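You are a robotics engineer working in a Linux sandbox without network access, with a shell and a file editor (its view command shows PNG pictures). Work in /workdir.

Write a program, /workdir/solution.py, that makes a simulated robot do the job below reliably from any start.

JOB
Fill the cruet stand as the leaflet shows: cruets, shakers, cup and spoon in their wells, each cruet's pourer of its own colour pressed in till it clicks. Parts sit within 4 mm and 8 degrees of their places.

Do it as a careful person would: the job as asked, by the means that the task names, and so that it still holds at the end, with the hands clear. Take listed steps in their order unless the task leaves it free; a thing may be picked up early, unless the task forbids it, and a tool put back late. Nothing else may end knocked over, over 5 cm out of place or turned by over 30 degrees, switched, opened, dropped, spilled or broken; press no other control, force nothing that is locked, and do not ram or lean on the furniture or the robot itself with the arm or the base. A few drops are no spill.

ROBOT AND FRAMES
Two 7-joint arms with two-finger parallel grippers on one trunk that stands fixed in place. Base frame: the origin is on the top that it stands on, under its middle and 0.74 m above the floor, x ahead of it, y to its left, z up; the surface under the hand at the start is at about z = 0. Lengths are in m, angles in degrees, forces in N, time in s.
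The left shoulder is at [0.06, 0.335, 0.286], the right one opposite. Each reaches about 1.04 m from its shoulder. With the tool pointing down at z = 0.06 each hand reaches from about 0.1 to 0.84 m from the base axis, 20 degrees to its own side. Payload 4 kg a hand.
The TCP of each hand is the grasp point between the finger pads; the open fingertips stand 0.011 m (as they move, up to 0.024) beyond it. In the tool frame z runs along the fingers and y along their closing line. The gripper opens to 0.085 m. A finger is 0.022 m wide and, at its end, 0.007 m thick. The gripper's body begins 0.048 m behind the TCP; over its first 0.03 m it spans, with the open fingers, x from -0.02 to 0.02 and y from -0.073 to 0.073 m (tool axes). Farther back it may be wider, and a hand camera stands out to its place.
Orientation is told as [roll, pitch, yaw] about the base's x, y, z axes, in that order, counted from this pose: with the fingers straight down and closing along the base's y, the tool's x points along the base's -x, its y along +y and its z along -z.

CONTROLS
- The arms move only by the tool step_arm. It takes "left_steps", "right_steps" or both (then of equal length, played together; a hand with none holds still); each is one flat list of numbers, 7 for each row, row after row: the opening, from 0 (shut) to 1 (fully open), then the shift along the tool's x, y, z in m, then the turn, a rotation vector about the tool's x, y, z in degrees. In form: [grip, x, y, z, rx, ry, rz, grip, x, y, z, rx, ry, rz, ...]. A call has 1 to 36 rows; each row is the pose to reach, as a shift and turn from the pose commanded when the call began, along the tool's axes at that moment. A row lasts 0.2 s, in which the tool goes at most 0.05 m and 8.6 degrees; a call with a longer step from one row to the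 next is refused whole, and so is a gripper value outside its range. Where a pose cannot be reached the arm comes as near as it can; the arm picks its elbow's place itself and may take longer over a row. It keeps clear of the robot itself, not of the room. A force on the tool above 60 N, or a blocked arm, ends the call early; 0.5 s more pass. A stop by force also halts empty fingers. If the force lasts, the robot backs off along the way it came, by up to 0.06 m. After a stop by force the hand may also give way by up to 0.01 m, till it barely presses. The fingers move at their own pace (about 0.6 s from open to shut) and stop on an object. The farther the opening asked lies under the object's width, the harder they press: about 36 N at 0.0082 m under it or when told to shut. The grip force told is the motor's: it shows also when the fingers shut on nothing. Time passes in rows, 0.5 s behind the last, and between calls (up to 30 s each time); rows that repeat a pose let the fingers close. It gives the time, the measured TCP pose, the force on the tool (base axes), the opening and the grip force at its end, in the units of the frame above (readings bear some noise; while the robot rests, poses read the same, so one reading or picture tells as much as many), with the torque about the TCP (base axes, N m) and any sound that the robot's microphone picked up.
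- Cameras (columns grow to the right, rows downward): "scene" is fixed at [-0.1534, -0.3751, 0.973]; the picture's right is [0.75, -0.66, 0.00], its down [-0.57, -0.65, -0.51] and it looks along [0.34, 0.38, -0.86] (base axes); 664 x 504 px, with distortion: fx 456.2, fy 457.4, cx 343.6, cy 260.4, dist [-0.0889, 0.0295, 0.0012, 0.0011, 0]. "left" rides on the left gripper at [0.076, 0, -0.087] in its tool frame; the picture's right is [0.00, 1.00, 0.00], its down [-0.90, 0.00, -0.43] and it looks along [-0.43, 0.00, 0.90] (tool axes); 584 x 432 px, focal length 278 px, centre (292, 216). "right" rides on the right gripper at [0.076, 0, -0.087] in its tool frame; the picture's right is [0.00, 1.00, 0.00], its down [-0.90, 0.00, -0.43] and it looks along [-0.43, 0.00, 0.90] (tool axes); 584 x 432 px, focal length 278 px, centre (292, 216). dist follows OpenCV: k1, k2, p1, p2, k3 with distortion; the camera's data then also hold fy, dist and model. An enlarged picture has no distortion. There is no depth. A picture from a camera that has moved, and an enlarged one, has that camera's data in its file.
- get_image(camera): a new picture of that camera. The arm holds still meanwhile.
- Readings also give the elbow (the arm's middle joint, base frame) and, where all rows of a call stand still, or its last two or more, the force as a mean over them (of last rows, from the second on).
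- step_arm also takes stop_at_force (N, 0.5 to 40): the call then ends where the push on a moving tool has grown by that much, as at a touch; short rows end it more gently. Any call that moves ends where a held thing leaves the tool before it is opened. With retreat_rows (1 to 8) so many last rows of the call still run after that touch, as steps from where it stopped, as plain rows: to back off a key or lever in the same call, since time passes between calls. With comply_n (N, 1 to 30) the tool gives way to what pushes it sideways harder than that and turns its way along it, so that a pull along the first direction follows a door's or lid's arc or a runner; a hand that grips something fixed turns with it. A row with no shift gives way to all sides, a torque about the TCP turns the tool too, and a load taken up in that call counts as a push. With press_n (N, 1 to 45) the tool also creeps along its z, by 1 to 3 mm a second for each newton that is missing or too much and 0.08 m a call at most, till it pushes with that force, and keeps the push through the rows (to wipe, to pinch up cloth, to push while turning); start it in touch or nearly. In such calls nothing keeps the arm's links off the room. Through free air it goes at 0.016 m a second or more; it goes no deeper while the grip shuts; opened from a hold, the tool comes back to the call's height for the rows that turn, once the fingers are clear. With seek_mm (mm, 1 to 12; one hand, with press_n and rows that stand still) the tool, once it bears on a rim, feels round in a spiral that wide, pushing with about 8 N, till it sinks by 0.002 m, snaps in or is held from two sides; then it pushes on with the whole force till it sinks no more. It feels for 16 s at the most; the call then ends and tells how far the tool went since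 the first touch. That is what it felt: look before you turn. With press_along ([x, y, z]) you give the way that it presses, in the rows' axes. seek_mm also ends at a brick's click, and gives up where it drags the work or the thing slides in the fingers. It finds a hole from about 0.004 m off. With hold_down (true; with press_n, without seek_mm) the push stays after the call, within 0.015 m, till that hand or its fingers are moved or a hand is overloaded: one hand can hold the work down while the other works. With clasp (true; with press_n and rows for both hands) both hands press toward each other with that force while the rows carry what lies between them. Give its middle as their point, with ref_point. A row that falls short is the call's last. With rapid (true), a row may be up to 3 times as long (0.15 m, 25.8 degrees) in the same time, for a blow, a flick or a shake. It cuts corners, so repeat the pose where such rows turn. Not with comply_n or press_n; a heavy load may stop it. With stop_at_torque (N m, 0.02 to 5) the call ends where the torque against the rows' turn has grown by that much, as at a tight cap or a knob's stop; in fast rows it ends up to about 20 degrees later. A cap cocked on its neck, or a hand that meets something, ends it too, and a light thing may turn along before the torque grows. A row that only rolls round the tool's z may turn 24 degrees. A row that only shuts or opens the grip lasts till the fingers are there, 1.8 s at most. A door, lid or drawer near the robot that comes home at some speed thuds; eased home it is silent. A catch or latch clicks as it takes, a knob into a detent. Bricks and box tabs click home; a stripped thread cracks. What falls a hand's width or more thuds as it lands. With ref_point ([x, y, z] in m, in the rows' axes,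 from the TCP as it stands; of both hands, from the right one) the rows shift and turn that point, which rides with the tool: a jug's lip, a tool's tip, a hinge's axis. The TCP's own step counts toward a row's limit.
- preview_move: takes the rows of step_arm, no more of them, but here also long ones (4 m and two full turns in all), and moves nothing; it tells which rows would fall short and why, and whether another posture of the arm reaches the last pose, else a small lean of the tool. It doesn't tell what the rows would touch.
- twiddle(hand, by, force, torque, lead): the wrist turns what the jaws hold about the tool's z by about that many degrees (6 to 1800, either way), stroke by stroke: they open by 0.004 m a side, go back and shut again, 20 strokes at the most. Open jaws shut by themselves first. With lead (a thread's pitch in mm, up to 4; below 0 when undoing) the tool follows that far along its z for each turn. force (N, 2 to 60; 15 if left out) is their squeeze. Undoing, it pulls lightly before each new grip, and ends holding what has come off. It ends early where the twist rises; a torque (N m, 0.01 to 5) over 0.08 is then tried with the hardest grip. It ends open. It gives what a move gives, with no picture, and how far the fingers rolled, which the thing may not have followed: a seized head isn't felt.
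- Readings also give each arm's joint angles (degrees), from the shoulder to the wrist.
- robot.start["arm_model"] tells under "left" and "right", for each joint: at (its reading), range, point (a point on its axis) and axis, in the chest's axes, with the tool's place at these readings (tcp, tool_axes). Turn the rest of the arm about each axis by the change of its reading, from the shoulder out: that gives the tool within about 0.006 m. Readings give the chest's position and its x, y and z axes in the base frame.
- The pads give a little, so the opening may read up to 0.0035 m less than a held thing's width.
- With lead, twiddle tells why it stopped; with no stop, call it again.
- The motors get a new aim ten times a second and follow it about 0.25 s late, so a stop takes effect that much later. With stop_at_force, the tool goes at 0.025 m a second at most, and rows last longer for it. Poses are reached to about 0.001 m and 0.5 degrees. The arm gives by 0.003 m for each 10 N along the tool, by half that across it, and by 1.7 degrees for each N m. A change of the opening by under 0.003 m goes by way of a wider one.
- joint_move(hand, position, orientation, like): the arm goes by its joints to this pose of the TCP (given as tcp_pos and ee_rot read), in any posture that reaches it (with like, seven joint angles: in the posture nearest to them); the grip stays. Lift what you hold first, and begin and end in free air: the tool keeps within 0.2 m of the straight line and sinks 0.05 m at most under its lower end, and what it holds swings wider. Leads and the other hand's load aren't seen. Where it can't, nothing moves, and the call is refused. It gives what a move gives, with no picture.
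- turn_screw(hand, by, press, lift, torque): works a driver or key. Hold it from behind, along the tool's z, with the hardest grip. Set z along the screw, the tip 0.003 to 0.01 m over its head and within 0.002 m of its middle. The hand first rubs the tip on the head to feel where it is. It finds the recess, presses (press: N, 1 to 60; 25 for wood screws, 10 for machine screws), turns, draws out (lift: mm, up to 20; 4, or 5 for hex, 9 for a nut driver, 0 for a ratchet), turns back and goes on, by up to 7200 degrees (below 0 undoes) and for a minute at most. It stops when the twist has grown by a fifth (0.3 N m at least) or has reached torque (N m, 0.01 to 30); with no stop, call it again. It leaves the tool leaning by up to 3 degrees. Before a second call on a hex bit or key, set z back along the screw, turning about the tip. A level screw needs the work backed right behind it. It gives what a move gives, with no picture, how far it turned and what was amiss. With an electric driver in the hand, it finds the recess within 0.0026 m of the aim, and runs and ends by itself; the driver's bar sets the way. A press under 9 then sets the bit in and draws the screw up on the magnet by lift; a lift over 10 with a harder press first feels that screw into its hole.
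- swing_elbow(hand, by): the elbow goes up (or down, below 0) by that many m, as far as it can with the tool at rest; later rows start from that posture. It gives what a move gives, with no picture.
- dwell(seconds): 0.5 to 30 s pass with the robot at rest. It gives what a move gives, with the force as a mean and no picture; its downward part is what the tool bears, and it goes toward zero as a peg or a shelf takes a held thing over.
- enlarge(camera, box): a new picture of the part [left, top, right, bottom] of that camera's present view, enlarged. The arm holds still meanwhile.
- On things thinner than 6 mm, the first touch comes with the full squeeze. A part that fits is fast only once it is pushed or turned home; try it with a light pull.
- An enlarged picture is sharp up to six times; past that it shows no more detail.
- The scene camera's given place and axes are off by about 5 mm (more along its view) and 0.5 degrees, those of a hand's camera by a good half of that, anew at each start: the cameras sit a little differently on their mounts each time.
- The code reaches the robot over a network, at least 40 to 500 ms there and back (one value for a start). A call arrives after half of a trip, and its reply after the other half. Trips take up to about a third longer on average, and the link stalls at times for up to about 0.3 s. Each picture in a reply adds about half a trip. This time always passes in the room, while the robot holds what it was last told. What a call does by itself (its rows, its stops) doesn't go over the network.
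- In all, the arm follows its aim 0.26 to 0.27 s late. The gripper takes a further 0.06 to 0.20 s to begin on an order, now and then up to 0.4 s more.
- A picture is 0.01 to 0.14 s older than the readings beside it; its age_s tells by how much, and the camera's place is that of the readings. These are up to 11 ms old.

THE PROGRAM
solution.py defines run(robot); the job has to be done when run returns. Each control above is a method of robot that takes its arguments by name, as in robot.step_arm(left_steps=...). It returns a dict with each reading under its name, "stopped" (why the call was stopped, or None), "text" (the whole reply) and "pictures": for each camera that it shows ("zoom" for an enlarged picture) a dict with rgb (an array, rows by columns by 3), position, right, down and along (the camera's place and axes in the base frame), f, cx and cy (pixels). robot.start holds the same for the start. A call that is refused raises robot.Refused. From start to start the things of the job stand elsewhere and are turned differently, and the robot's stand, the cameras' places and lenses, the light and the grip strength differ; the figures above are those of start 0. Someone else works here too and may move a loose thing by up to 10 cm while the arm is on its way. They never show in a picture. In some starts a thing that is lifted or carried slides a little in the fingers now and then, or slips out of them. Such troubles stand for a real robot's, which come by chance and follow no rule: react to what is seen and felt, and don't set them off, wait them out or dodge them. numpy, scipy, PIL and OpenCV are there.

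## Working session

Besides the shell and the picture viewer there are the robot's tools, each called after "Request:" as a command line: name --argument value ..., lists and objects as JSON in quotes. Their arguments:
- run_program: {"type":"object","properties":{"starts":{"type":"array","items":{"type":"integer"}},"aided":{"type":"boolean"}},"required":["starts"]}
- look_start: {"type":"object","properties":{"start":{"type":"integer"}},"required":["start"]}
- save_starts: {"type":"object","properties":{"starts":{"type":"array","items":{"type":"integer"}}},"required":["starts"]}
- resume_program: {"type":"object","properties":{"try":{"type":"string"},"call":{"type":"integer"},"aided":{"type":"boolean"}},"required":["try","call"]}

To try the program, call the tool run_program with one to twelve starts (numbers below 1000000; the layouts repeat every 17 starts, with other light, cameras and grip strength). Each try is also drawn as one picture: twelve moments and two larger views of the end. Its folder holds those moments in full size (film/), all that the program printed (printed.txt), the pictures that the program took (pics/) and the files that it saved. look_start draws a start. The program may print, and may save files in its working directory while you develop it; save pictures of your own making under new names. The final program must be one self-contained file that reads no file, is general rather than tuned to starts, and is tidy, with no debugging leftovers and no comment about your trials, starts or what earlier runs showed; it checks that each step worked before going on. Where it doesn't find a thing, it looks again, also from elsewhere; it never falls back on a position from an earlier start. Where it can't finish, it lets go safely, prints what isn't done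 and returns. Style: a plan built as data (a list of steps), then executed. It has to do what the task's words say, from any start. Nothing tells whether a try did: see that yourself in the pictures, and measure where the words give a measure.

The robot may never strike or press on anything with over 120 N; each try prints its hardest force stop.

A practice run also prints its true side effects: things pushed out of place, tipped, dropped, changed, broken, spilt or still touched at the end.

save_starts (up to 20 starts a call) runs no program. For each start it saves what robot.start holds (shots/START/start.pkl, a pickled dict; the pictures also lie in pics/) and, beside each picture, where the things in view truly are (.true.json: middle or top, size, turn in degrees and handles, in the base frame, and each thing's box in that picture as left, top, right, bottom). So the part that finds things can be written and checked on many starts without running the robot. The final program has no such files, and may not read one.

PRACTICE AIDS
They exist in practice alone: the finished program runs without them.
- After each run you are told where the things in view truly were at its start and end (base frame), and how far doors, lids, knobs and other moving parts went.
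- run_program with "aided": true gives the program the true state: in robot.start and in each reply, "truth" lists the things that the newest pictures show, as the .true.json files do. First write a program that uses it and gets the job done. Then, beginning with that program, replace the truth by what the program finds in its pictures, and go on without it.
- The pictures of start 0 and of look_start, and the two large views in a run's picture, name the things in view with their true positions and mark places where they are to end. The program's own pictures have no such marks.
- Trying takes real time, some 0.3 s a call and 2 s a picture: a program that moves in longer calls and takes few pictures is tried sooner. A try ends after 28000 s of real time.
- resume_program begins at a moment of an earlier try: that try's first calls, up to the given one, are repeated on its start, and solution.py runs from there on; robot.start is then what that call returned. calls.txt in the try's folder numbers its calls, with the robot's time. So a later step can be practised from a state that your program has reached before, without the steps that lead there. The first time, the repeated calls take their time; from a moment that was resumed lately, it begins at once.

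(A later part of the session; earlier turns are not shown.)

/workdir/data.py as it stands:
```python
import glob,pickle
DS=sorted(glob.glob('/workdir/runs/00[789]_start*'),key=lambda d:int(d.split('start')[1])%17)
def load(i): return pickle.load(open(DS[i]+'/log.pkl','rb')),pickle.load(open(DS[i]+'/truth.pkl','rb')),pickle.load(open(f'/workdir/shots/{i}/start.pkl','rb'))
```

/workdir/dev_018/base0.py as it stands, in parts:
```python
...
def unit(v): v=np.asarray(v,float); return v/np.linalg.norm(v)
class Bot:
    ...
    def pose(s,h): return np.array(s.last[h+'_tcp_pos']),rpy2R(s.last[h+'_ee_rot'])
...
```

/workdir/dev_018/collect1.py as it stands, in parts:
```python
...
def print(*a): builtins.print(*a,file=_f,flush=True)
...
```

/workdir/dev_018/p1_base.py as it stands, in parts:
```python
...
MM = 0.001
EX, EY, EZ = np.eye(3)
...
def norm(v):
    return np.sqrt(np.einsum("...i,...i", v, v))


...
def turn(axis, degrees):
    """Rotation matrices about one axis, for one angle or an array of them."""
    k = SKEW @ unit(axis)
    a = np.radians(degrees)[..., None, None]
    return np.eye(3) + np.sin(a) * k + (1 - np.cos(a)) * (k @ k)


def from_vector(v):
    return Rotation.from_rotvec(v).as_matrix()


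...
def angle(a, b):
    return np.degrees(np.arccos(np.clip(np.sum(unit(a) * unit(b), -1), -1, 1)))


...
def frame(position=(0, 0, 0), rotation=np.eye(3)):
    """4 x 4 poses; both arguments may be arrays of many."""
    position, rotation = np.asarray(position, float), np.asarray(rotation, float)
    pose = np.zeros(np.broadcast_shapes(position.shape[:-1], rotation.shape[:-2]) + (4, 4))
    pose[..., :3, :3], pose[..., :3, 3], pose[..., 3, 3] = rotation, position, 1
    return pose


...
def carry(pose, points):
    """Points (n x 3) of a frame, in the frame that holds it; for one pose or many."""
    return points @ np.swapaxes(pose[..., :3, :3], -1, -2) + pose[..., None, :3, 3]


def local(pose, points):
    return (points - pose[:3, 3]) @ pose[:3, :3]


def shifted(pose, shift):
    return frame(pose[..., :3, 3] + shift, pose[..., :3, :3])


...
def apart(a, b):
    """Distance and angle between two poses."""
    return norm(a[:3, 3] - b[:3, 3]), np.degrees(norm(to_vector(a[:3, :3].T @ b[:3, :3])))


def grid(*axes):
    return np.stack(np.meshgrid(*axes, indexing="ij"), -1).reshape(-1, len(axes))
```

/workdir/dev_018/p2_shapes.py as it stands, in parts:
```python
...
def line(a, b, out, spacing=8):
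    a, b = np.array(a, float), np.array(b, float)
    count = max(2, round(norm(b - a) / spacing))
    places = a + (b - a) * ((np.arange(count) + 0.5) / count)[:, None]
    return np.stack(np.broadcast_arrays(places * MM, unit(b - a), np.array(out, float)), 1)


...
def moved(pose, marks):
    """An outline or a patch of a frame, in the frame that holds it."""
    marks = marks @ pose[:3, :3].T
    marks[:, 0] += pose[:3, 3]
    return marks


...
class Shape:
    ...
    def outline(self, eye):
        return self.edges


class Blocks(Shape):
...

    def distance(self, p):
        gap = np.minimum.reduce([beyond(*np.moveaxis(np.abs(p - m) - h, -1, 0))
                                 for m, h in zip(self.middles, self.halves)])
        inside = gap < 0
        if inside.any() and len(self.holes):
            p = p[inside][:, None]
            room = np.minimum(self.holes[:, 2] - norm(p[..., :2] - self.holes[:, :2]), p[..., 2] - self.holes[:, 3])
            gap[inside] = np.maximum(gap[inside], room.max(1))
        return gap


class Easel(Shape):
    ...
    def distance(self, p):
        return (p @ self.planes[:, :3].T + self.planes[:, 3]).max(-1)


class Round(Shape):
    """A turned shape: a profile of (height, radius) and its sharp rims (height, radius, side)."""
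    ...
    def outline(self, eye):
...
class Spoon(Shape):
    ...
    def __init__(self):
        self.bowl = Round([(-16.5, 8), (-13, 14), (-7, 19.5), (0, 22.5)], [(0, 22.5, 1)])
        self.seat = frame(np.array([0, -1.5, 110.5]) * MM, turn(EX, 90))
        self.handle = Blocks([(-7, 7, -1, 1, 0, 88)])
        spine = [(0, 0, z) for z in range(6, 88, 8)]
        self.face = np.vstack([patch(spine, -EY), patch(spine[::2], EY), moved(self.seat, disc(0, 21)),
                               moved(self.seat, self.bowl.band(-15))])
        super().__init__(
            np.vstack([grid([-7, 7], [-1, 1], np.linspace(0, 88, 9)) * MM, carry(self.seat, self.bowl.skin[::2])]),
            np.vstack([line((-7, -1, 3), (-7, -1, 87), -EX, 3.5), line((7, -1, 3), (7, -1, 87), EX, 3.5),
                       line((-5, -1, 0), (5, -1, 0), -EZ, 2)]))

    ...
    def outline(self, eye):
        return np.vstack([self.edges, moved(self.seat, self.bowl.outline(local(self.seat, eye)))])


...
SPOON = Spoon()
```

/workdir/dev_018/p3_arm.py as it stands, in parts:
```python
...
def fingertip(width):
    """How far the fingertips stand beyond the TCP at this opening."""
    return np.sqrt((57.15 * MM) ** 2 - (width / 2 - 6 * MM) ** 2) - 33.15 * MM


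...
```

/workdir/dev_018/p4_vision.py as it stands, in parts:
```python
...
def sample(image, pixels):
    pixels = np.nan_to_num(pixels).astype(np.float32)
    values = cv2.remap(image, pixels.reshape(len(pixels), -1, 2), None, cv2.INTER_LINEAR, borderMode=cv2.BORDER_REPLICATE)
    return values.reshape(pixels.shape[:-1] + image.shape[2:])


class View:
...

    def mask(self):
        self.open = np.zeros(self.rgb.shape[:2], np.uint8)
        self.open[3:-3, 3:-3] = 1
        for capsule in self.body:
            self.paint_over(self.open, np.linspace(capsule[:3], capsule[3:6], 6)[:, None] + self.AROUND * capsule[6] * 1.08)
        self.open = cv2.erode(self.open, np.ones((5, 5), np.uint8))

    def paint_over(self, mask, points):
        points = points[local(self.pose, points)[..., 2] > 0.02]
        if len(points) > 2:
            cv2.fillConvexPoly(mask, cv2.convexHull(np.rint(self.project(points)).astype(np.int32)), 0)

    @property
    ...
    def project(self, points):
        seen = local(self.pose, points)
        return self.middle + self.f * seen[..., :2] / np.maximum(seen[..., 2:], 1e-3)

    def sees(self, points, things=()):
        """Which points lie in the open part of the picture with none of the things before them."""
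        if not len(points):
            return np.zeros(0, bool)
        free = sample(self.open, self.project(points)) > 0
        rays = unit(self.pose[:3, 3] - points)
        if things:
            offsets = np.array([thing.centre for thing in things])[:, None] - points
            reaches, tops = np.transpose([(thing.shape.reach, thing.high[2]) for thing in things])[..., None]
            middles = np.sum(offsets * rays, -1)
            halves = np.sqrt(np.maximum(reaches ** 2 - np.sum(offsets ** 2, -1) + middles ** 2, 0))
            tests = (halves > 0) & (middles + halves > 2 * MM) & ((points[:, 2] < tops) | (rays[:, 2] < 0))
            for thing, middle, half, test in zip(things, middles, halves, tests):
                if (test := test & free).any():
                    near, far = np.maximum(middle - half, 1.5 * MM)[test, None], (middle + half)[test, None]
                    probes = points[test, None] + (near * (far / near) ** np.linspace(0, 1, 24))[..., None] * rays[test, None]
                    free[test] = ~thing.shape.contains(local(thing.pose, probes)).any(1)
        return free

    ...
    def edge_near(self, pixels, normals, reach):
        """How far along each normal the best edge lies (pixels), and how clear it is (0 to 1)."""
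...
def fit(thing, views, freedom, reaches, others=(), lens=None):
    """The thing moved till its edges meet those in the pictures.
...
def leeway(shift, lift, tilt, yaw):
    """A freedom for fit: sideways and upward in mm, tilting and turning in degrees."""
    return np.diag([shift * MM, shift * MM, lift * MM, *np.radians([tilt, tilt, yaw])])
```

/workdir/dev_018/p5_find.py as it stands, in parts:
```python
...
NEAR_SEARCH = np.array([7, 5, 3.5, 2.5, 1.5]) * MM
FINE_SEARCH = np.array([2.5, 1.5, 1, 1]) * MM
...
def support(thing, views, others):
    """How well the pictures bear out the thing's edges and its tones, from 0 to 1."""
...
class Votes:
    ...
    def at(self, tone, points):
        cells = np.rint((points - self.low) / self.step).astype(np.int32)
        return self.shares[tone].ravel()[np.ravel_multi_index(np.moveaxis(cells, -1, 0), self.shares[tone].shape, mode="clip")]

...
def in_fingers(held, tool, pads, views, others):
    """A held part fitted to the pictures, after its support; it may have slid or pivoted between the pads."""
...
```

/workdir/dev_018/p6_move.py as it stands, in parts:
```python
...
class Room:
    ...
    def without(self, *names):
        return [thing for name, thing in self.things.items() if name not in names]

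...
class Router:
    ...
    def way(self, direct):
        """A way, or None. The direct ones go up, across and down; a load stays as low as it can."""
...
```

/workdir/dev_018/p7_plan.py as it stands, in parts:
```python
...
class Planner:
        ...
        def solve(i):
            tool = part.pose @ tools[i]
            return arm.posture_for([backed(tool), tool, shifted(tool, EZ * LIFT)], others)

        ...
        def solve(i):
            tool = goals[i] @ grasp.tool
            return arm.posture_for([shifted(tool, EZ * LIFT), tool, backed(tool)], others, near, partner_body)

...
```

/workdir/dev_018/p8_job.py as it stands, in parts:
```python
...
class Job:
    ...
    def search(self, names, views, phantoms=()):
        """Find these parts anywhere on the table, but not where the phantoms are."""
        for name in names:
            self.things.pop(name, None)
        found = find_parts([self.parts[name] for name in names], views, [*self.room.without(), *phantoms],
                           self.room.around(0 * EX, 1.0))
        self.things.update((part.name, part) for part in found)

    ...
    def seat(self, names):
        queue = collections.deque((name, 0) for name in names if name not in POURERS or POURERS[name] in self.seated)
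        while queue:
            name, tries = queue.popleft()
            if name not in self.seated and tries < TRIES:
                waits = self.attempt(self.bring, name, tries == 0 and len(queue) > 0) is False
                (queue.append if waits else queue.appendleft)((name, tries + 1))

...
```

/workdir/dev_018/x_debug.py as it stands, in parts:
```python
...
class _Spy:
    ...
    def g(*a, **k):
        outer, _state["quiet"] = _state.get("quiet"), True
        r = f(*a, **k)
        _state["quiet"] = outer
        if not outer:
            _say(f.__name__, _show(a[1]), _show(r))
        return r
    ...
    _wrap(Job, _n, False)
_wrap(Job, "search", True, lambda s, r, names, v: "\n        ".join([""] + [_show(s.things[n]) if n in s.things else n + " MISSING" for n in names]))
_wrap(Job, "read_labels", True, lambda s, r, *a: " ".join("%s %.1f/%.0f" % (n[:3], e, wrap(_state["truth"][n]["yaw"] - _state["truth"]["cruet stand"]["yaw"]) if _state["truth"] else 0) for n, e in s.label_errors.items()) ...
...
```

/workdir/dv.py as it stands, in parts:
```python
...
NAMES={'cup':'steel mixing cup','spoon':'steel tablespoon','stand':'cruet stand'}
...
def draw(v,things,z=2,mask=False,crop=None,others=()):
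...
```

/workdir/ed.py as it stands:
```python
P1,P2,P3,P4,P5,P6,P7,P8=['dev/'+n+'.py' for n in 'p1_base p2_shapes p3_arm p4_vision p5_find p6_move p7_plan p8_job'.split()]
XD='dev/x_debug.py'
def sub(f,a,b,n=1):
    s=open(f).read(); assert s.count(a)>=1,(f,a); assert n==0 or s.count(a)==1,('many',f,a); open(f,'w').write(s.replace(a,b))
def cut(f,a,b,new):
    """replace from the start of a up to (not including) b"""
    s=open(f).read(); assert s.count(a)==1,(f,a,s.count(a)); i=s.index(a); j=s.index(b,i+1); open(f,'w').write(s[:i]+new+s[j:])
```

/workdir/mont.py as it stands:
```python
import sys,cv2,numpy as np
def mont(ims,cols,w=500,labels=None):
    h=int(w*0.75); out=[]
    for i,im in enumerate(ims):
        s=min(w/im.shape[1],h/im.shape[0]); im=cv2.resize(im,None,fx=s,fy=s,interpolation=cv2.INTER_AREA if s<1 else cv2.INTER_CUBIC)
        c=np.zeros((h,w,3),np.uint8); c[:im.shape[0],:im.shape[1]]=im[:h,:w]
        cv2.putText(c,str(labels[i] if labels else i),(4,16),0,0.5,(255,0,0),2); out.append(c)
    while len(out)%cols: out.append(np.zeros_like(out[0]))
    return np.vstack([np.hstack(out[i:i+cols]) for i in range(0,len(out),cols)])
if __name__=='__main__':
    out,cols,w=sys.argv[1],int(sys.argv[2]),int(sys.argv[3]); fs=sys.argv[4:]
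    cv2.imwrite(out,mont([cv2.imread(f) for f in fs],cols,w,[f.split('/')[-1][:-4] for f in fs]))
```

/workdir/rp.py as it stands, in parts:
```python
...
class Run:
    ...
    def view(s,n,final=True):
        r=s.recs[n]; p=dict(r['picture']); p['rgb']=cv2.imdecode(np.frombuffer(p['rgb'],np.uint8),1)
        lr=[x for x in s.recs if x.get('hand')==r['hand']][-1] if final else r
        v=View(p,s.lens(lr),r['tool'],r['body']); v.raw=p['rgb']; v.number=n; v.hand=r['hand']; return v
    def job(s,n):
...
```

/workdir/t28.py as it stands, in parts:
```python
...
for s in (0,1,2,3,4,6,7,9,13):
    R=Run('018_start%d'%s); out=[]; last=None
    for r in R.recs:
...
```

```bash
cd /workdir && cat dv.py mock.py; cat tmp/m1.sh
```

```text
"""dev helpers"""
import sys,glob,pickle,time
for f in sorted(glob.glob('/workdir/dev/p[0-9]_*.py')): exec(compile(open(f).read(),f,'exec'))
from data import load
from mont import mont
np.set_printoptions(precision=2,suppress=True,linewidth=160)
NAMES={'cup':'steel mixing cup','spoon':'steel tablespoon','stand':'cruet stand'}
def mkviews(L,S):
    K={h:Kinematics(S,h) for h in HANDS}; lens={}; V=[]
    for P in L:
        h=P['hand']; tool=frame(*P['tcp'])
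        if h not in lens: lens[h]=Lens(P,tool)
        o=other(h)
        body=np.vstack([TRUNK,placed(tool,np.vstack([finger_capsules(P['width']),PALM])),K[h].capsules(P['q'][h])[:3],K[o].capsules(P['q'][o]),placed(K[o].forward(P['q'][o])[2],np.vstack([finger_capsules(0.085),PALM,CAMERA_BODY]))])
        v=View(P,lens[h],tool,body); v.tag=P['tag']; v.hand=h; v.raw=P['rgb']; V.append(v)
    return V,lens
def draw(v,things,z=2,mask=False,crop=None,others=()):
    im=cv2.resize(np.ascontiguousarray(v.raw[...,::-1]),None,fx=z,fy=z,interpolation=cv2.INTER_CUBIC)
    if mask:
        m=cv2.resize(v.open,None,fx=z,fy=z,interpolation=cv2.INTER_NEAREST)==0; im[m]=im[m]*0.7+np.array([70,20,0])
    for t in things:
        if t.pose is None: continue
        for p in v.outline(t,[o for o in others if o.name!=t.name and o.pose is not None])[1]: cv2.circle(im,tuple(np.round(((p+0.5)*z-0.5)*16).astype(int)),18,(255,0,0) if 'stand' not in t.name else (255,255,0),-1,cv2.LINE_AA,4)
    if crop is not None:
        c=(v.project(crop.centre[None])[0]+0.5)*z; r=crop.shape.reach*1.15*v.f/local(v.pose,crop.centre)[2]*z
        im=cv2.getRectSubPix(im,(int(r*2.66),int(r*2)),(float(c[0]),float(c[1])))
    return im
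def getviews(i):
    L,T,S=load(i); V,lens=mkviews(L,S); sp,c=pickle.load(open('/workdir/tmp/calib.pkl','rb'))[i]
    for h in lens: lens[h].mount,lens[h].stretch=c[h]
    for v in V: v.mask()
    st=all_things()[0][0].at(sp); P=carry(sp,grid(np.linspace(-130,130,40),[-70,-12,-8,72],[38.5])*MM)
    for h in lens: lens[h].balance(np.median(np.vstack([colour(sample(v.rgb,v.project(P))[v.sees(P)]) for v in V if v.hand==h and v.tag in('survey','stand')]),0))
    return V,T,st,S
def truthpose(t,length,sign=1):
    yaw,tilt=t['yaw'],t['tilt']
    R=turn(EZ,yaw)@turn(EX,tilt*sign) if tilt else turn(EZ,yaw)
    return frame(np.array(t['centre'])-R[:,2]*length/2,R)
PARTS={'oil cruet':(CRUET,'green'),'balsamic cruet':(CRUET,'purple'),'lemon cruet':(CRUET,'yellow'),'syrup cruet':(CRUET,'orange'),
 'green pourer':(POURER,'green'),'purple pourer':(POURER,'purple'),'yellow pourer':(POURER,'yellow'),'orange pourer':(POURER,'orange'),
 'salt shaker':(SHAKER,'white'),'pepper shaker':(SHAKER,'black'),'cup':(CUP,'steel'),'spoon':(SPOON,'steel')}
def edgescore(t,views,others=()):
    s=[]
    for v in views:
        pl,px,n,den=v.outline(t,others)
        if len(pl): m,c=v.edge_near(px,n,np.full(len(px),2.0)); s.append(c*np.exp(-(m/1.0)**2))
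    return np.concatenate(s).mean() if s else 0
def scene(i):
    V,T,st,S=getviews(i); furn,parts=all_things()
    F=[st]+[f.at(flat(*T[f.name]['centre'][:2],T[f.name]['yaw'])) for f in furn[1:]]
    return V,T,F,parts,S
POSES=pickle.load(open('/workdir/tmp/poses.pkl','rb'))
def perr(part,pose,tp):
    a,b=part.at(pose),part.at(tp)
    return norm(a.centre-b.centre)*1e3, angle(pose[:3,2],tp[:3,2]), (angle(pose[:3,1],tp[:3,1]) if part.shape is SPOON else 0)
class Fake:
    class Refused(Exception): pass
    def __init__(s,S): s.start=S
def world(i):
    L,T,S=load(i); furn,parts=all_things(); sp=pickle.load(open('/workdir/tmp/calib.pkl','rb'))[i][0]
    room=Room(); room.unseen_height=0
    for t in [furn[0].at(sp)]+[f.at(flat(*T[f.name]['centre'][:2],T[f.name]['yaw'])) for f in furn[1:]]+[p.at(POSES[i][p.name]) for p in parts]: room.things[t.name]=t
    wall=[-.554,-.704,-.452,-.602,-.554,-.554,-.554,-.656,-.755,-.605,-.554,-.653,-.653,-.656,-.503,-.455,-.653][i]
    room.bounds=np.array([[0,wall],[room.things['leaflet'].skin[:,0].max(),wall+1.21]])
    R=dict(S); arms=[Arm(Fake(S),h,R,room) for h in HANDS]; arms[0].partner,arms[1].partner=arms[1],arms[0]
    for a in arms: a.parked_body=a.body()
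    for a,p in zip(arms,((0.40,0.40,0.56),(0.40,-0.32,0.56))):
        tool=frame(p,turn(EY,-25)@turn(EZ,180)@DOWN); a.parking=tool,a.posture_for([tool],[])[1]; a.parked_body=a.body(a.parking[1]); setq(a,a.parking[1])
    return room,arms,parts
def setq(a,q):
    t=a.kinematics.forward(q)[2]; a.readings[a.hand+'_joint angles']=q; a.readings[a.hand+'_tcp_pos']=t[:3,3]; a.readings[a.hand+'_ee_rot']=Rotation.from_matrix(t[:3,:3]@DOWN).as_euler('xyz',degrees=True)
"""kinematic mock: runs the Job's logic with oracle perception.  python mock.py [-r] layouts..."""
import dv,warnings; warnings.simplefilter('ignore')
from dv import *
class MView:
    def __init__(s,arm): s.pose=arm.tool@arm.lens.mount; s.f=278; s.lens=arm.lens
    def sees(s,p,t=()): return np.ones(len(p),bool)
class Mock:
    class Refused(Exception): pass
    def __init__(s,S): s.start=S; s.clock=0; s.job=None; s.calls=0
    def out(s,arm,q,w=None,stopped=None,heard=None):
        setq(arm,q); s.calls+=1
        if w is not None: arm.readings[arm.hand+'_width']=w
        return dict(stopped=stopped,heard=heard)
    def dwell(s,seconds): s.clock+=seconds+.5; return dict(stopped=None)
    def joint_move(s,hand,position,orientation,like):
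        a=s.job.arms[HANDS.index(hand)]; s.clock+=np.abs(a.posture-like).max()/20+1.2
        tool=frame(position,Rotation.from_euler('xyz',orientation,degrees=True).as_matrix()@DOWN)
        return s.out(a,a.kinematics.follow(np.array(like),tool))
    def step_arm(s,left_steps=None,right_steps=None,stop_at_force=None,**k):
        a=s.job.arms[left_steps is None]; rows=np.reshape(left_steps or right_steps,(-1,7)); t0,q=a.tool,a.posture; stop=None
        for r in rows:
            t=t0@frame(r[1:4],from_vector(np.radians(r[4:]))); q=a.kinematics.follow(q,t); s.clock+=.2
            if a.load is None and stop_at_force==2.5 and s.job.room.hand_gaps(t[None],hand_beads(a.width),s.job.room.without('spoon'))[0]<0: stop='touch'; break
            if a.load is not None and stop_at_force and s.floor is not None and (t@a.load.pose)[2,3]<s.floor and t[2,3]<t0[2,3]-1e-4: stop='touch'; break
        if a.kinematics.slack(q)<0: print('   LIMIT',a.hand,np.round(q))
        s.clock+=.8; return s.out(a,q,max(rows[-1,0]*FULL_OPENING,s.block[a.hand]),stop,'snap' if stop else None)
def mock(i,change=None,names=None,verbose=False):
    room,arms,parts=world(i); S=arms[0].robot.start; R=Mock(S); job=R.job=Job(R); R.block=dict(left=0,right=0); R.floor=None; notes=[]
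    Arm.picture=lambda s,*a,**k: MView(s)
    dv.fit=lambda t,*a,**k:t; dv.support=lambda *a:0.5; dv.polish=lambda t,*a:(0.5,t); dv.labelled=lambda t,*a:(t,1); dv.in_fingers=lambda t,*a:(0.5,t); dv.settle=dv.polish
    job.refresh=lambda *a:None
    def close_on(arm,part,grasp,dig=0): R.block[arm.hand]=grasp.width; R.floor=None; Job.close_on(job,arm,part,grasp,dig)
    def lower(arm,goal,depth): R.floor=goal[2,3]; r=Job.lower(job,arm,goal,depth); R.floor=None; return r
    def let_go(arm): Job.let_go(job,arm); R.block[arm.hand]=0
    def put(arm,rest,to_seat=True):
        n,g=arm.load.name,arm.grasp; r=Job.put(job,arm,rest,to_seat)
        if not r or n=='spoon': notes.append('%s%s:%s%.0f/%.0f'%(n[:3],'' if r else '>rest',arm.hand[0],angle(g.tool[:3,2],-EZ),g.width*1e3))
        return r
    def measure(arm):
        r=Job.measure_load(job,arm)
        if not r: notes.append('nowatch:'+arm.load.name[:3])
        else:
            sight=unit(arm.held.centre-r[0].pose[:3,3]); W.append((np.degrees(np.arccos(abs(sight@arm.tool[:3,1]))),angle(sight,-EZ)))
        return r
    W=[]; job.close_on,job.lower,job.let_go,job.put,job.measure_load=close_on,lower,let_go,put,measure
    dv.print=lambda *a: (notes.append('!'+str(a[0])[:60]), verbose and print(int(R.clock),*a,notes[-4:])); t0=time.time()
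    try:
        n=len(job.overview()) if not change else 8
        if n<8: notes.append('views%d'%n)
    except Mishap as e: notes.append('SURVEY '+str(e))
    job.things.update(room.things); job.room.bounds=room.bounds; job.room.unseen_height=0
    if change: change(job)
    for step,ns in PLAN[1:]:
        if names is None or step=='seat': getattr(job,step)([n for n in ns if names is None or n in names])
    if names is None: job.finish()
    W=np.array(W or [(0,0)])
    print(i,'sim%.0f cpu%.0f'%(R.clock,time.time()-t0),'watch %.0f/%.0f'%(np.median(W[:,0]),W[:,0].max()),'' if names is None or set(names)<=job.seated else 'FAIL',' '.join(list(dict.fromkeys(notes))[:9]).replace('!The cruet stand is filled.','OK'),flush=True)
    return job
if __name__=='__main__':
    for i in sys.argv[1:]:
        if i!='-v': mock(int(i),verbose='-v' in sys.argv)
export OMP_NUM_THREADS=1
(timeout 560 python -u $1 0 1 2 3 4 5 6 7 8 > tmp/o1.txt 2>&1 &  timeout 560 python -u $1 9 10 11 12 13 14 15 16 > tmp/o2.txt 2>&1; wait); cat tmp/o1.txt tmp/o2.txt | cut -c1-${W:-200}
```

```bash
cd /workdir && cat > t29.py <<'E'
"""dataset of in-hand measures: pickles (run, n) list"""
from rp import *
import re
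def cases(runs):
    for run in runs:
        R=Run(run)
        for l in open(R.dir+'/log.txt'):
            m=re.search(r'load v(\d+) best ([\d.]+) moved \[(.*?)\] ([\d.]+)deg',l)
            if m and 'NOWATCH' not in l:
                n=int(m[1]); r=R.recs[n-2]
                if not r['loads']: continue
                j=R.job(n-2); arm=[a for a in j.arms if a.hand==r['hand']][0]
                if arm.load is None: continue
                T=R.recs[n]['truth'].get(NAMES.get(arm.load.name,arm.load.name))
                yield run,n,R,j,arm,T,float(m[4])
def error(th,T):
    tilt=angle(-th.pose[:3,1] if False else th.pose[:3,2],EZ)
    return norm(th.centre-T['centre'])*1e3, abs(tilt-T['tilt'])
if __name__=='__main__':
  for run,n,R,j,arm,T,piv in cases(sys.argv[1:]):
    held,tool=arm.held,arm.tool; pads=carry(tool,EZ[None]*(fingertip(arm.width)-5*MM))[0]
    V=[R.view(n-2),R.view(n-1)]; out=[]
    t0=time.process_time()
    for views in ([V[1]],V):
        w,f=in_fingers(held,tool,pads,views,j.room.without()); out.append('%.2f e%.1f t%.1f'%(w,*error(f,T)))
    sight=unit(held.centre-V[1].pose[:3,3])
    print(run[-7:],n,arm.load.name[:6],'w%.0f'%(arm.width*1e3),'sy%.2f'%abs(sight@tool[:3,1]),'pred e%.1f t%.1f'%error(held,T),'|',' | '.join(out),'piv%.0f'%piv,flush=True)
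E
export OMP_NUM_THREADS=1; (python t29.py 018_start{0,1,2,3,4} > tmp/o1.txt 2>&1 & python t29.py 018_start{6,7,9,12,13} > tmp/o2.txt 2>&1; wait); cat tmp/o1.txt tmp/o2.txt > tmp/inh.txt; wc -l tmp/inh.txt; python - <<'E'
import re
for l in open('/workdir/tmp/inh.txt'):
    e=[float(x) for x in re.findall(r' e([\d.]+)',l)]; t=[float(x) for x in re.findall(r' t([\d.]+)',l)]
    if len(e)<3: print(l.strip()); continue
    if max(e[1:])>2.2 or max(t[1:])>3: print(l.strip())
E
```

```text
174 tmp/inh.txt
_start0 69 green  w26 sy0.53 pred e0.9 t0.2 | 0.31 e0.4 t0.3 | 0.25 e1.9 t5.5 piv1
_start0 139 spoon w44 sy0.66 pred e1.2 t1.8 | 0.35 e56.9 t76.6 | 0.42 e2.4 t1.1 piv79
_start1 145 green  w26 sy0.71 pred e0.7 t0.4 | 0.43 e1.9 t6.0 | 0.37 e0.7 t0.5 piv7
_start1 222 spoon w45 sy0.85 pred e0.7 t0.1 | 0.16 e7.0 t0.1 | 0.33 e0.7 t0.1 piv0
_start2 136 green  w26 sy0.64 pred e0.6 t0.4 | 0.37 e6.7 t27.6 | 0.28 e0.6 t0.1 piv29
_start2 182 spoon w45 sy0.60 pred e13.9 t10.8 | 0.20 e1.7 t0.6 | 0.14 e3.2 t4.9 piv11
_start2 185 spoon w45 sy0.81 pred e2.3 t0.9 | 0.22 e2.6 t0.2 | 0.25 e48.7 t57.9 piv1
_start3 76 green  w26 sy0.78 pred e1.4 t0.2 | 0.25 e7.7 t27.7 | 0.32 e0.6 t0.4 piv29
_start3 149 pepper w35 sy0.70 pred e0.9 t0.0 | 0.35 e2.9 t5.4 | 0.31 e1.4 t1.2 piv5
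_start3 159 cup w58 sy0.85 pred e1.7 t0.7 | 0.30 e2.9 t0.8 | 0.53 e0.5 t0.3 piv0
_start3 182 spoon w14 sy0.73 pred e1.0 t0.2 | 0.28 e10.5 t29.3 | 0.23 e4.9 t1.9 piv29
_start3 185 spoon w14 sy0.74 pred e10.1 t29.5 | 0.28 e3.7 t3.6 | 0.14 e4.0 t3.8 piv33
_start3 188 spoon w14 sy0.73 pred e4.0 t2.8 | 0.23 e10.7 t24.7 | 0.16 e6.0 t1.4 piv28
_start3 191 spoon w14 sy0.74 pred e10.5 t24.1 | 0.31 e4.6 t4.1 | 0.17 e5.0 t4.5 piv28
_start3 194 spoon w14 sy0.73 pred e4.7 t3.8 | 0.22 e6.8 t3.7 | 0.18 e4.8 t1.1 piv0
_start3 197 spoon w14 sy0.73 pred e6.5 t3.7 | 0.21 e6.4 t3.3 | 0.17 e6.1 t2.8 piv0
_start3 200 spoon w14 sy0.81 pred e7.0 t4.8 | 0.49 e2.5 t3.1 | 0.19 e4.7 t4.4 piv2
_start3 213 spoon w14 sy0.73 pred e1.0 t0.1 | 0.22 e2.9 t0.5 | 0.23 e4.9 t1.6 piv0
_start3 223 spoon w14 sy0.73 pred e2.0 t0.1 | 0.25 e7.0 t5.0 | 0.20 e2.9 t0.5 piv5
_start3 226 spoon w14 sy0.73 pred e6.9 t4.8 | 0.23 e6.5 t4.6 | 0.21 e4.7 t1.8 piv0
_start3 229 spoon w14 sy0.81 pred e6.5 t4.0 | 0.44 e6.0 t1.8 | 0.16 e6.0 t5.4 piv2
_start4 98 purple w27 sy0.73 pred e0.5 t0.2 | 0.36 e1.7 t4.6 | 0.28 e0.7 t1.2 piv4
_start6 138 purple w27 sy0.73 pred e1.9 t0.1 | 0.18 e1.4 t3.0 | 0.30 e3.2 t0.2 piv3
_start6 166 pepper w35 sy0.67 pred e0.2 t0.8 | 0.32 e1.0 t0.9 | 0.35 e1.5 t4.9 piv0
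_start6 176 cup w58 sy0.72 pred e0.9 t0.8 | 0.18 e1.3 t14.9 | 0.47 e0.6 t0.6 piv16
_start6 182 cup w58 sy0.72 pred e0.9 t0.1 | 0.21 e1.0 t17.5 | 0.48 e0.9 t0.3 piv17
_start6 198 spoon w14 sy0.77 pred e1.9 t0.1 | 0.21 e19.8 t80.3 | 0.19 e1.6 t0.5 piv80
_start7 160 spoon w14 sy0.71 pred e0.6 t0.1 | 0.33 e2.3 t0.9 | 0.40 e1.2 t0.3 piv1
_start9 89 green  w26 sy0.73 pred e1.6 t0.5 | 0.48 e7.4 t45.3 | 0.38 e2.2 t0.9 piv47
_start9 92 green  w26 sy0.72 pred e7.1 t46.8 | 0.37 e6.3 t15.8 | 0.48 e1.9 t5.1 piv31
_start9 130 yellow w26 sy0.76 pred e0.6 t0.3 | 0.31 e1.8 t5.4 | 0.33 e0.9 t0.6 piv6
start12 204 spoon w44 sy0.81 pred e1.5 t0.1 | 0.36 e1.9 t0.1 | 0.38 e2.8 t0.6 piv0
start12 209 spoon w43 sy0.84 pred e7.9 t7.8 | 0.24 e7.2 t6.2 | 0.20 e7.2 t7.1 piv2
start12 212 spoon w39 sy0.77 pred e11.8 t14.9 | 0.22 e13.9 t11.5 | 0.22 e42.1 t42.8 piv4
start13 159 spoon w14 sy0.80 pred e0.4 t0.9 | 0.30 e23.3 t28.5 | 0.42 e0.9 t0.1 piv29
```

```bash
cd /workdir && cat > t30.py <<'E'
from rp import *
ims=[];labs=[]
for a in sys.argv[1:]:
    run,n=a.split(':'); n=int(n); R=Run('018_start'+run if '_' not in run else run); j=R.job(n-2); arm=[x for x in j.arms if x.hand==R.recs[n-2]['hand']][0]
    for k in (n-2,n-1):
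        ims.append(draw(R.view(k),[arm.held],2,True,others=j.room.without())); labs.append('%s v%d'%(run,k))
cv2.imwrite('tmp/m.png',mont(ims,4,480,labs))
E
python t30.py 3:182 9:89 6:176 0:139 12:209 13:159
```

```text
(no output)
```

View /workdir/tmp/m.png

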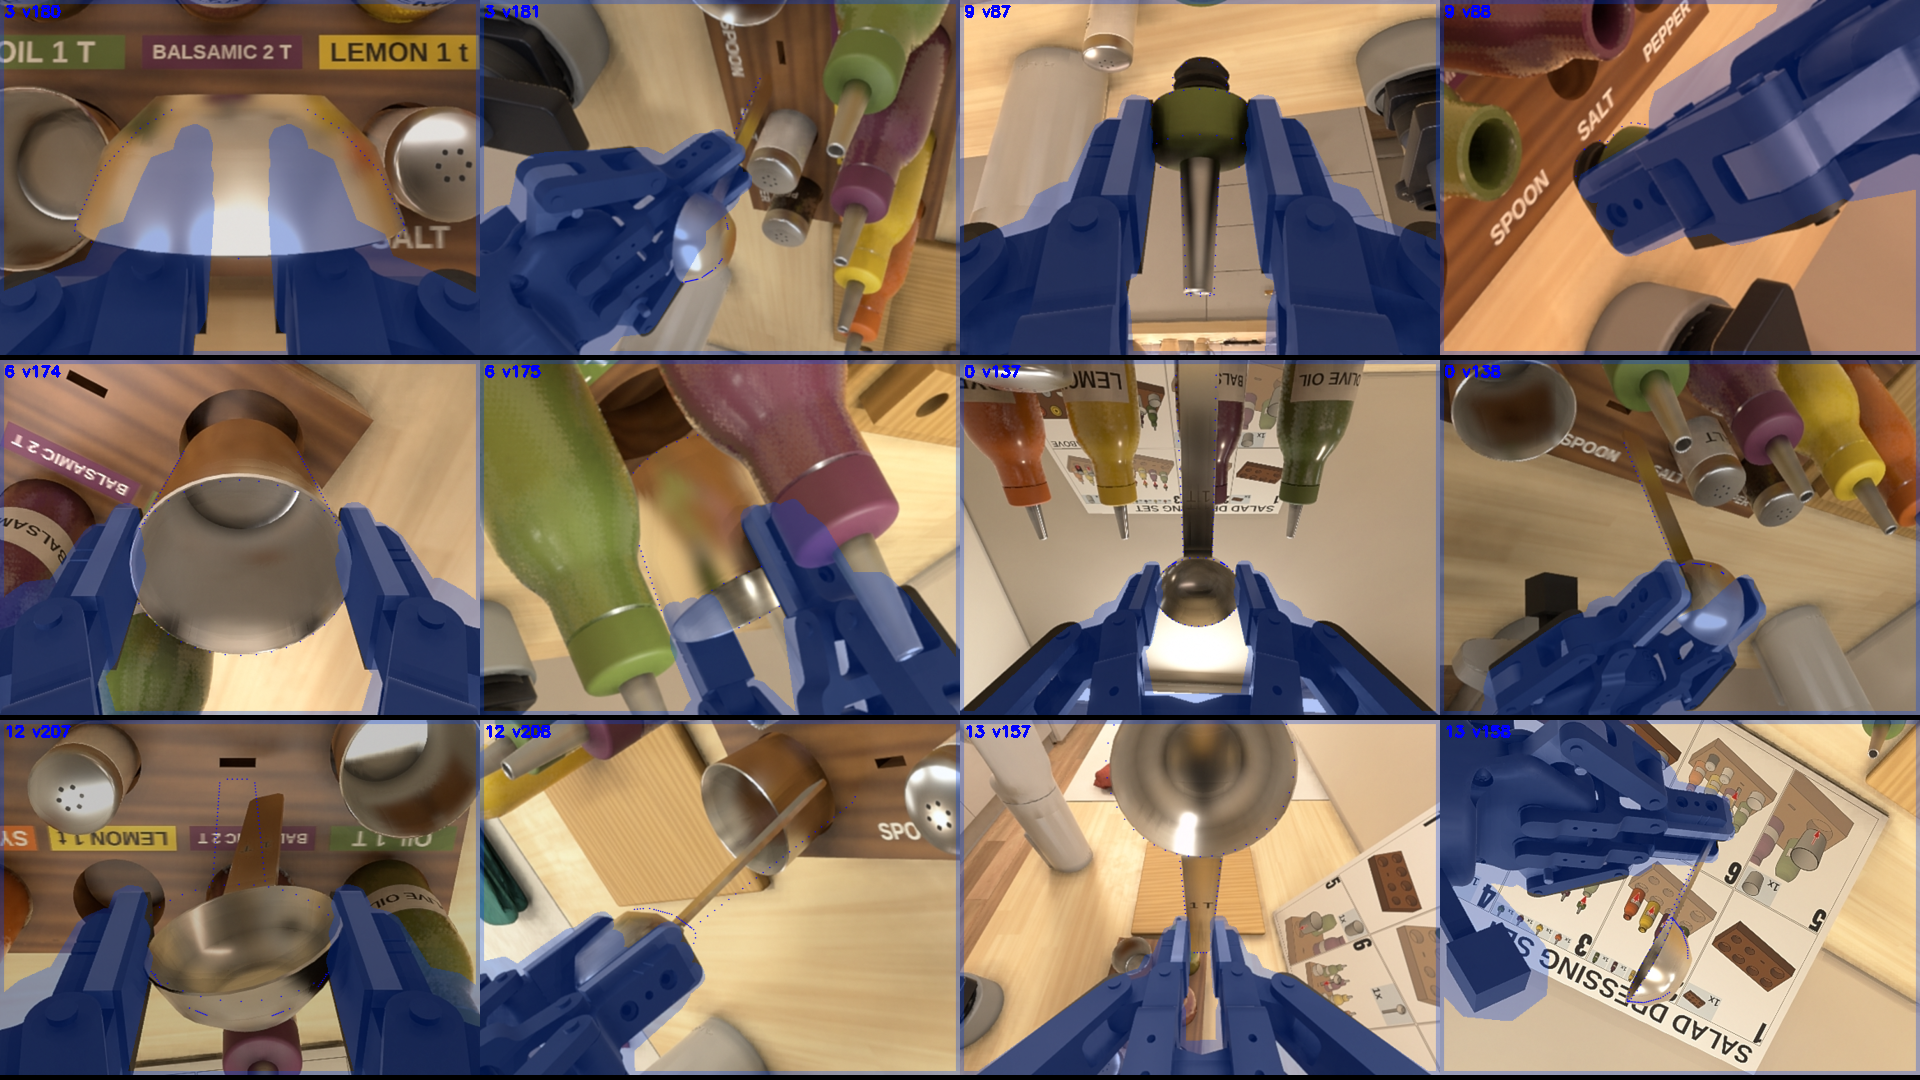

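```bash
cd /workdir && python - <<'E'
from ed import *
sub(XD,'lambda s, r, names, v:','lambda s, r, names, *_:')
cut(P4,'    def mask(self):','    def paint_over','''    def mask(self):
        """Note for each pixel how far the view is free of the robot."""
        pieces = [np.array(ends)[:, None] + self.AROUND * capsule[6] * 1.08 for capsule in self.body
                  for ends in itertools.pairwise(np.linspace(capsule[:3], capsule[3:6], 4))]
        depths = local(self.pose, np.mean(pieces, (1, 2)))[:, 2]
        self.range = np.full(self.rgb.shape[:2], 9, np.float32)
        for i in np.argsort(-depths):
            self.paint_over(self.range, pieces[i], depths[i])
        self.range = cv2.erode(np.pad(self.range[3:-3, 3:-3], 3), np.ones((5, 5), np.uint8))
        self.open = np.uint8(self.range == 9)

''')
sub(P4,'def paint_over(self, mask, points):','def paint_over(self, mask, points, value=0):')
sub(P4,'.astype(np.int32)), 0)','.astype(np.int32)), value)')
sub(P4,'''        free = sample(self.open, self.project(points)) > 0
''','''        free = sample(self.range, self.project(points)) > np.abs(local(self.pose, points)[:, 2])
''')
E
cat > t31.py <<'E'
from rp import *
import re
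# groups of views of a still spoon
G=[]
for s in (0,1,2,3,4,6,7,9,12,13):
    R=Run('018_start%d'%s)
    for l in open(R.dir+'/log.txt'):
        m=re.search(r'support spoon.*\[(v[\d,v]+)\] ([\d.]+)',l)
        if m and float(m[2])>0.36 and m[1].count(',')==3:
            ns=[int(x[1:]) for x in m[1].split(',')]; n=ns[-1]+1
            j=R.job(n)
            if 'spoon' in j.things: G.append((s,[R.view(k) for k in (ns[1],ns[3],n)],j.things['spoon'],j.room.without('spoon')))
print(len(G),[g[0] for g in G])
prof=np.array([(-16.5, 10), (-14.5,13),(-12, 16),(-9,18.5), (-6, 20.3),(-3,21.6), (0, 22.5)])
for it in range(5):
    SPOON.bowl=Round([tuple(p) for p in prof],[(0,prof[-1,1],1),(prof[0,0],prof[0,1],1)]); rec=[]
    for i,(s,V,t,O) in enumerate(G):
        t=fit(t,V,leeway(2,2,3,3),FINE_SEARCH,O); G[i]=(s,V,t,O)
        for v in V:
            pl,px,nr,den=v.outline(t,O)
            if not len(pl): continue
            m,c=v.edge_near(px,nr,np.maximum(1.6*MM*den,1.5)); q=local(t.pose,pl); b=local(SPOON.seat,q)/MM
            # outward normal in the plane normal to the ray, in bowl frame
            n3=(np.column_stack([nr,0*m])@v.pose[:3,:3].T)@t.pose[:3,:3]; nb=n3@SPOON.seat[:3,:3]
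            rad=unit(b*[1,1,0]); rec.append(np.column_stack([b[:,2],np.sum(nb*rad,1),nb[:,2],m/den/MM,c,q/MM,n3]))
    r=np.vstack(rec); r=r[r[:,4]>0.5]; bowl=r[r[:,7]>87.5]; hd=r[r[:,7]<=87.5]
    A=np.column_stack([np.interp(bowl[:,0],prof[:,0],e)*bowl[:,1] for e in np.eye(len(prof))]+[bowl[:,2]*(bowl[:,0]<prof[0,0]+.1),bowl[:,2]*(bowl[:,0]>-.1),bowl[:,10]])
    x=np.zeros(A.shape[1])
    for _ in range(5):
        w=1/(1+((bowl[:,3]-A@x)/0.3)**2); x=np.linalg.solve((A.T*w)@A+np.eye(len(x))*2,(A.T*w)@bowl[:,3])
    prof[:,1]+=x[:len(prof)]; prof[0,0]+=x[len(prof)]; SPOON.seat[1,3]-=x[-2]*MM; SPOON.seat[2,3]+=x[-1]*MM
    side=np.abs(hd[:,5])>6; 
    print(it,np.round(prof.T,2).tolist(),'seat',SPOON.seat[:3,3]/MM,'handle side miss %.2f tip %.2f'%(np.median(hd[side,3]),np.median(hd[~side,3])),'mad %.2f'%np.median(np.abs(bowl[:,3])))
E
python t31.py; python - <<'E'
from rp import *
R=Run('018_start3'); a=R.view(180).raw; R=Run('018_start13'); b=R.view(158).raw; c=R.view(157).raw
cv2.imwrite('tmp/m.png',mont([np.ascontiguousarray(x[...,::-1]) for x in (a,b,c)],3,620))
E
```

```text
16 [0, 1, 2, 3, 3, 3, 3, 3, 4, 4, 6, 7, 7, 9, 12, 13]
0 [[-16.72, -14.5, -12.0, -9.0, -6.0, -3.0, 0.0], [10.26, 13.68, 17.0, 19.61, 20.41, 21.55, 22.49]] seat [  0.    -1.48 110.5 ] handle side miss 0.03 tip 1.20 mad 0.19
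1 [[-17.36, -14.5, -12.0, -9.0, -6.0, -3.0, 0.0], [10.77, 14.4, 17.23, 19.57, 20.39, 21.57, 22.49]] seat [  0.    -1.45 110.49] handle side miss 0.02 tip 1.17 mad 0.16
2 [[-17.33, -14.5, -12.0, -9.0, -6.0, -3.0, 0.0], [11.33, 14.54, 17.28, 19.55, 20.39, 21.57, 22.49]] seat [  0.    -1.42 110.47] handle side miss 0.02 tip 1.23 mad 0.15
3 [[-17.28, -14.5, -12.0, -9.0, -6.0, -3.0, 0.0], [11.6, 14.55, 17.3, 19.56, 20.37, 21.58, 22.5]] seat [  0.    -1.37 110.45] handle side miss 0.01 tip 1.22 mad 0.15
4 [[-17.23, -14.5, -12.0, -9.0, -6.0, -3.0, 0.0], [11.71, 14.53, 17.32, 19.55, 20.36, 21.59, 22.5]] seat [  0.    -1.32 110.43] handle side miss 0.01 tip 1.24 mad 0.14
```

View /workdir/tmp/m.png

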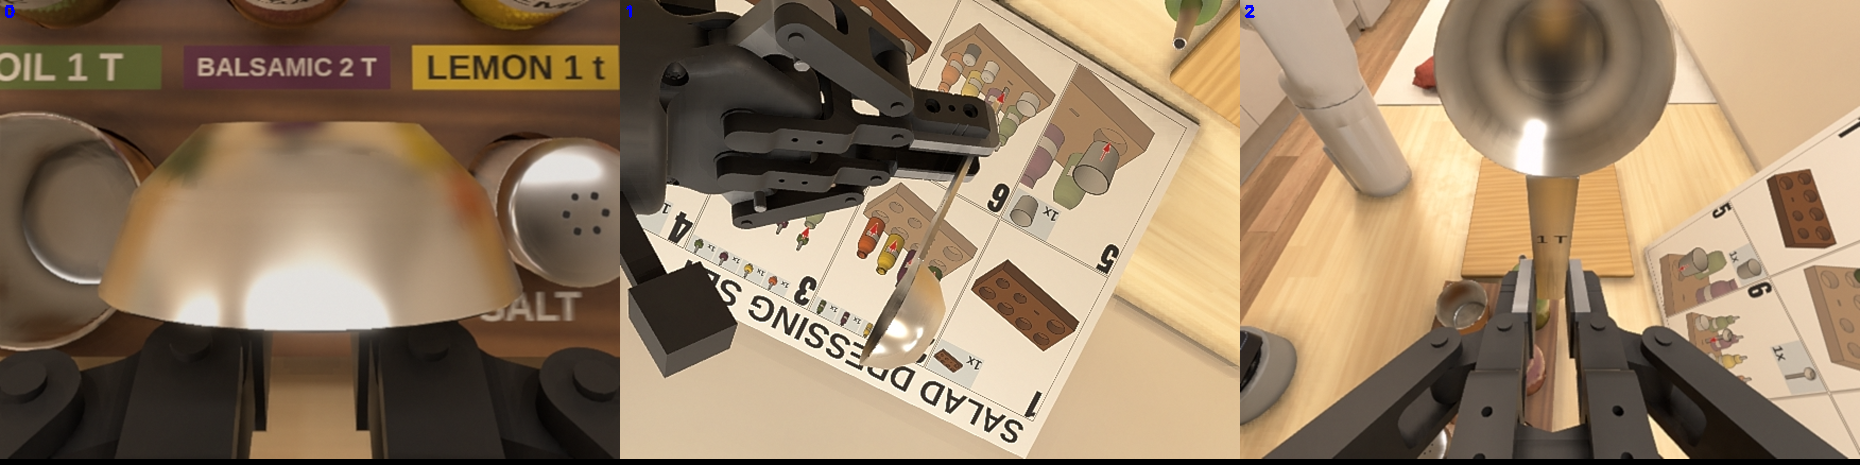

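```bash
cd /workdir && python - <<'E'
from ed import *
cut(P2,'        self.bowl = Round([(-16.5','        self.handle =','''        self.bowl = Round([(-17, 11.8), (-9.5, 19.4), (0, 22.5)], [(0, 22.5, 1), (-17, 11.8, 1)])
        self.seat = frame(np.array([0, -1.1, 110.5]) * MM, turn(EX, 90))
''')
cut(P2,'            np.vstack([line((-7, -1, 3)','    def distance(self, p):\n        return np.minimum(self.handle','''            np.vstack([line((-7, 0, 3), (-7, 0, 87), -EX, 3.5), line((7, 0, 3), (7, 0, 87), EX, 3.5),
                       line((-5, 0, 0), (5, 0, 0), -EZ, 2)]))

''')
sub(P2,'''        return np.vstack([self.edges, moved(self.seat, self.bowl''','''        edges = self.edges.copy()
        edges[:, 0, 1] = -MM * np.sign(eye[1] * np.sum(edges[:, 2] * (eye - edges[:, 0]), 1))
        return np.vstack([edges, moved(self.seat, self.bowl''')
E
cat > t32.py <<'E'
"""candidates for in-hand fits with statistics"""
from t29 import *
def stats(th,v,others):
    _, pixels, normals, density = v.outline(th, others)
    if len(pixels)<2: return 0,0
    middles = pixels[:, None] + normals[:, None] * (np.maximum(0.6 * MM * density, 0.8)[:, None] * [-1, 0, 1])[..., None]
    across, along = (norm(sample(v.features, middles + way[:, None]) - sample(v.features, middles - way[:, None])) for way in (normals, normals[:, ::-1] * [1, -1]))
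    return np.clip((across - along) / (across + 8), 0, 1).max(1).sum(), len(pixels)
out=[]
for run,n,R,j,arm,T,piv in cases(sys.argv[2:]):
    held,tool=arm.held,arm.tool; pads=carry(tool,EZ[None]*(fingertip(arm.width)-5*MM))[0]
    V=[R.view(n-2),R.view(n-1)]; O=j.room.without(); bowl=held.shape is SPOON and arm.width>0.03
    def fitted(guess,reaches):
        shifts = np.vstack([tool[:3, :3], np.zeros((3, 3))]) * [4 * MM, (1.5 if bowl else 0.5) * MM, 4 * MM]
        turns = np.vstack([np.cross(tool[:3, :3].T, guess.centre - pads).T, tool[:3, :3]]) * np.radians([6,4,6] if bowl else [0.7, 2, 0.7])
        return fit(guess, V, np.hstack([shifts, turns]), reaches, O)
    def slid(spin,shift): return held.at(frame(pads + shift, from_vector(tool[:3,:3]@np.radians(spin))) @ shifted(held.pose, -pads))
    C=[('still',fitted(held,FINE_SEARCH))]+[('drop',fitted(slid([0,0,0],-EZ*d*MM),NEAR_SEARCH[2:])) for d in (0,5,10)]
    C+=[('slide',fitted(slid([0,0,0],tool[:3,:3]@s*MM),NEAR_SEARCH[1:])) for s in grid((-8,0,8),[0],(0,8,16))]
    C+=[('pivot',fitted(slid([0,s*p,0],-EZ*d*MM),NEAR_SEARCH)) for p in (8,18,30,45,60,80) for s in (-1,1) for d in (0,9)]
    if bowl: C+=[('roll',fitted(slid(s,0*EZ),NEAR_SEARCH)) for s in grid((-20,0,20),(-10,0,10),(-20,0,20))]
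    rows=[]
    for k,f in C:
        rows.append(dict(kind=k,err=error(f,T),sup=support(f,V,O),st=[stats(f,v,O) for v in V],move=norm(local(f.pose,pads)-local(held.pose,pads))*1e3,rot=apart(held.pose,f.pose)[1],den=[v.f/local(v.pose,f.centre)[2] for v in V]))
    out.append(dict(run=run,n=n,name=held.name,w=arm.width,pred=error(held,T),rows=rows))
pickle.dump(out,open(sys.argv[1],'wb'))
E
export OMP_NUM_THREADS=1; time (python t32.py tmp/c1.pkl 018_start{0,1,2,3,4} & python t32.py tmp/c2.pkl 018_start{6,7,9,12,13}; wait)
```

```text
real	0m55.637s
user	1m44.314s
sys	0m0.747s
```

```bash
cd /workdir && cat > t33.py <<'E'
import pickle,numpy as np,itertools
D=pickle.load(open('tmp/c1.pkl','rb'))+pickle.load(open('tmp/c2.pkl','rb'))
def bad(r): return r['err'][0]>2.2 or r['err'][1]>3
def ev(score,show=False):
    nb=0; es=[]
    for d in D:
        r=max(d['rows'],key=lambda r:score(r,d)); nb+=bad(r); es.append(r['err'])
        if show and bad(r):
            b=min(d['rows'],key=lambda r:r['err'][0]+r['err'][1]/2)
            f=lambda r:'%s e%.1f t%.1f sup%.2f %s mv%.0f r%.0f'%(r['kind'],*r['err'],r['sup'],[(round(float(a)),b) for a,b in r['st']],r['move'],r['rot'])
            print(d['run'][-7:],d['n'],d['name'][:6],'pred e%.1f t%.1f'%d['pred'],'|',f(r),'| best',f(b))
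    return nb,np.round(np.mean(np.minimum(es,5),0),2)
print(len(D),'oracle',ev(lambda r,d:-r['err'][0]-r['err'][1]/2))
print('sup',ev(lambda r,d:r['sup']))
res=[]
for K,a,b in itertools.product((0,20,60,150),(0,.05,.1,.2),(0,.05,.1,.2)):
    def sc(r,d):
        n=sum(x[1] for x in r['st']); return np.log(r['sup']*n/(n+K+1e-9)+1e-9)-a*np.log1p(r['move']/2)-b*np.log1p(r['rot']/2)
    res.append((ev(sc)[0],K,a,b,ev(sc)[1]))
for r in sorted(res,key=lambda r:(r[0],r[4].sum()))[:8]: print(r)
_,K,a,b,_=sorted(res,key=lambda r:(r[0],r[4].sum()))[0]; ev(sc,True)
E
python t33.py
```

```text
174 oracle (np.int64(4), array([0.77, 0.43]))
sup (np.int64(15), array([1.01, 0.7 ]))
(np.int64(7), 0, 0.2, 0.2, array([0.89, 0.54]))
(np.int64(7), 60, 0.2, 0.2, array([0.9 , 0.53]))
(np.int64(7), 150, 0.2, 0.2, array([0.9 , 0.53]))
(np.int64(7), 20, 0.2, 0.2, array([0.9 , 0.54]))
(np.int64(8), 0, 0.1, 0.2, array([0.91, 0.55]))
(np.int64(9), 0, 0.05, 0.2, array([0.91, 0.57]))
(np.int64(9), 60, 0.1, 0.2, array([0.92, 0.57]))
(np.int64(9), 20, 0.1, 0.2, array([0.92, 0.58]))
_start3 188 spoon pred e4.7 t2.8 | drop e5.1 t1.8 sup0.26 [(40, 85), (30, 133)] mv3 r1 | best still e3.2 t2.5 sup0.14 [(34, 85), (44, 132)] mv2 r1
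_start3 191 spoon pred e11.0 t24.1 | pivot e3.5 t4.4 sup0.11 [(32, 85), (42, 96)] mv4 r29 | best pivot e3.5 t4.4 sup0.11 [(32, 85), (42, 96)] mv4 r29
_start3 194 spoon pred e5.4 t3.8 | drop e5.8 t2.9 sup0.23 [(35, 85), (32, 133)] mv4 r1 | best still e3.6 t3.0 sup0.15 [(35, 85), (45, 132)] mv2 r1
_start3 197 spoon pred e7.2 t3.7 | slide e5.5 t2.2 sup0.22 [(30, 85), (44, 135)] mv2 r2 | best slide e1.3 t1.3 sup0.25 [(38, 77), (53, 131)] mv6 r3
_start7 41 balsam pred e1.3 t0.1 | drop e2.3 t0.2 sup0.40 [(33, 65), (45, 84)] mv1 r0 | best drop e0.9 t0.4 sup0.37 [(33, 65), (47, 83)] mv1 r0
_start9 89 green  pred e1.6 t0.5 | drop e2.3 t0.7 sup0.36 [(33, 69), (10, 18)] mv2 r2 | best drop e1.6 t0.0 sup0.29 [(35, 64), (10, 14)] mv1 r1
start12 212 spoon pred e11.9 t14.9 | pivot e40.1 t43.0 sup0.26 [(31, 71), (13, 74)] mv3 r58 | best roll e3.4 t5.0 sup0.12 [(19, 102), (27, 99)] mv4 r32
```

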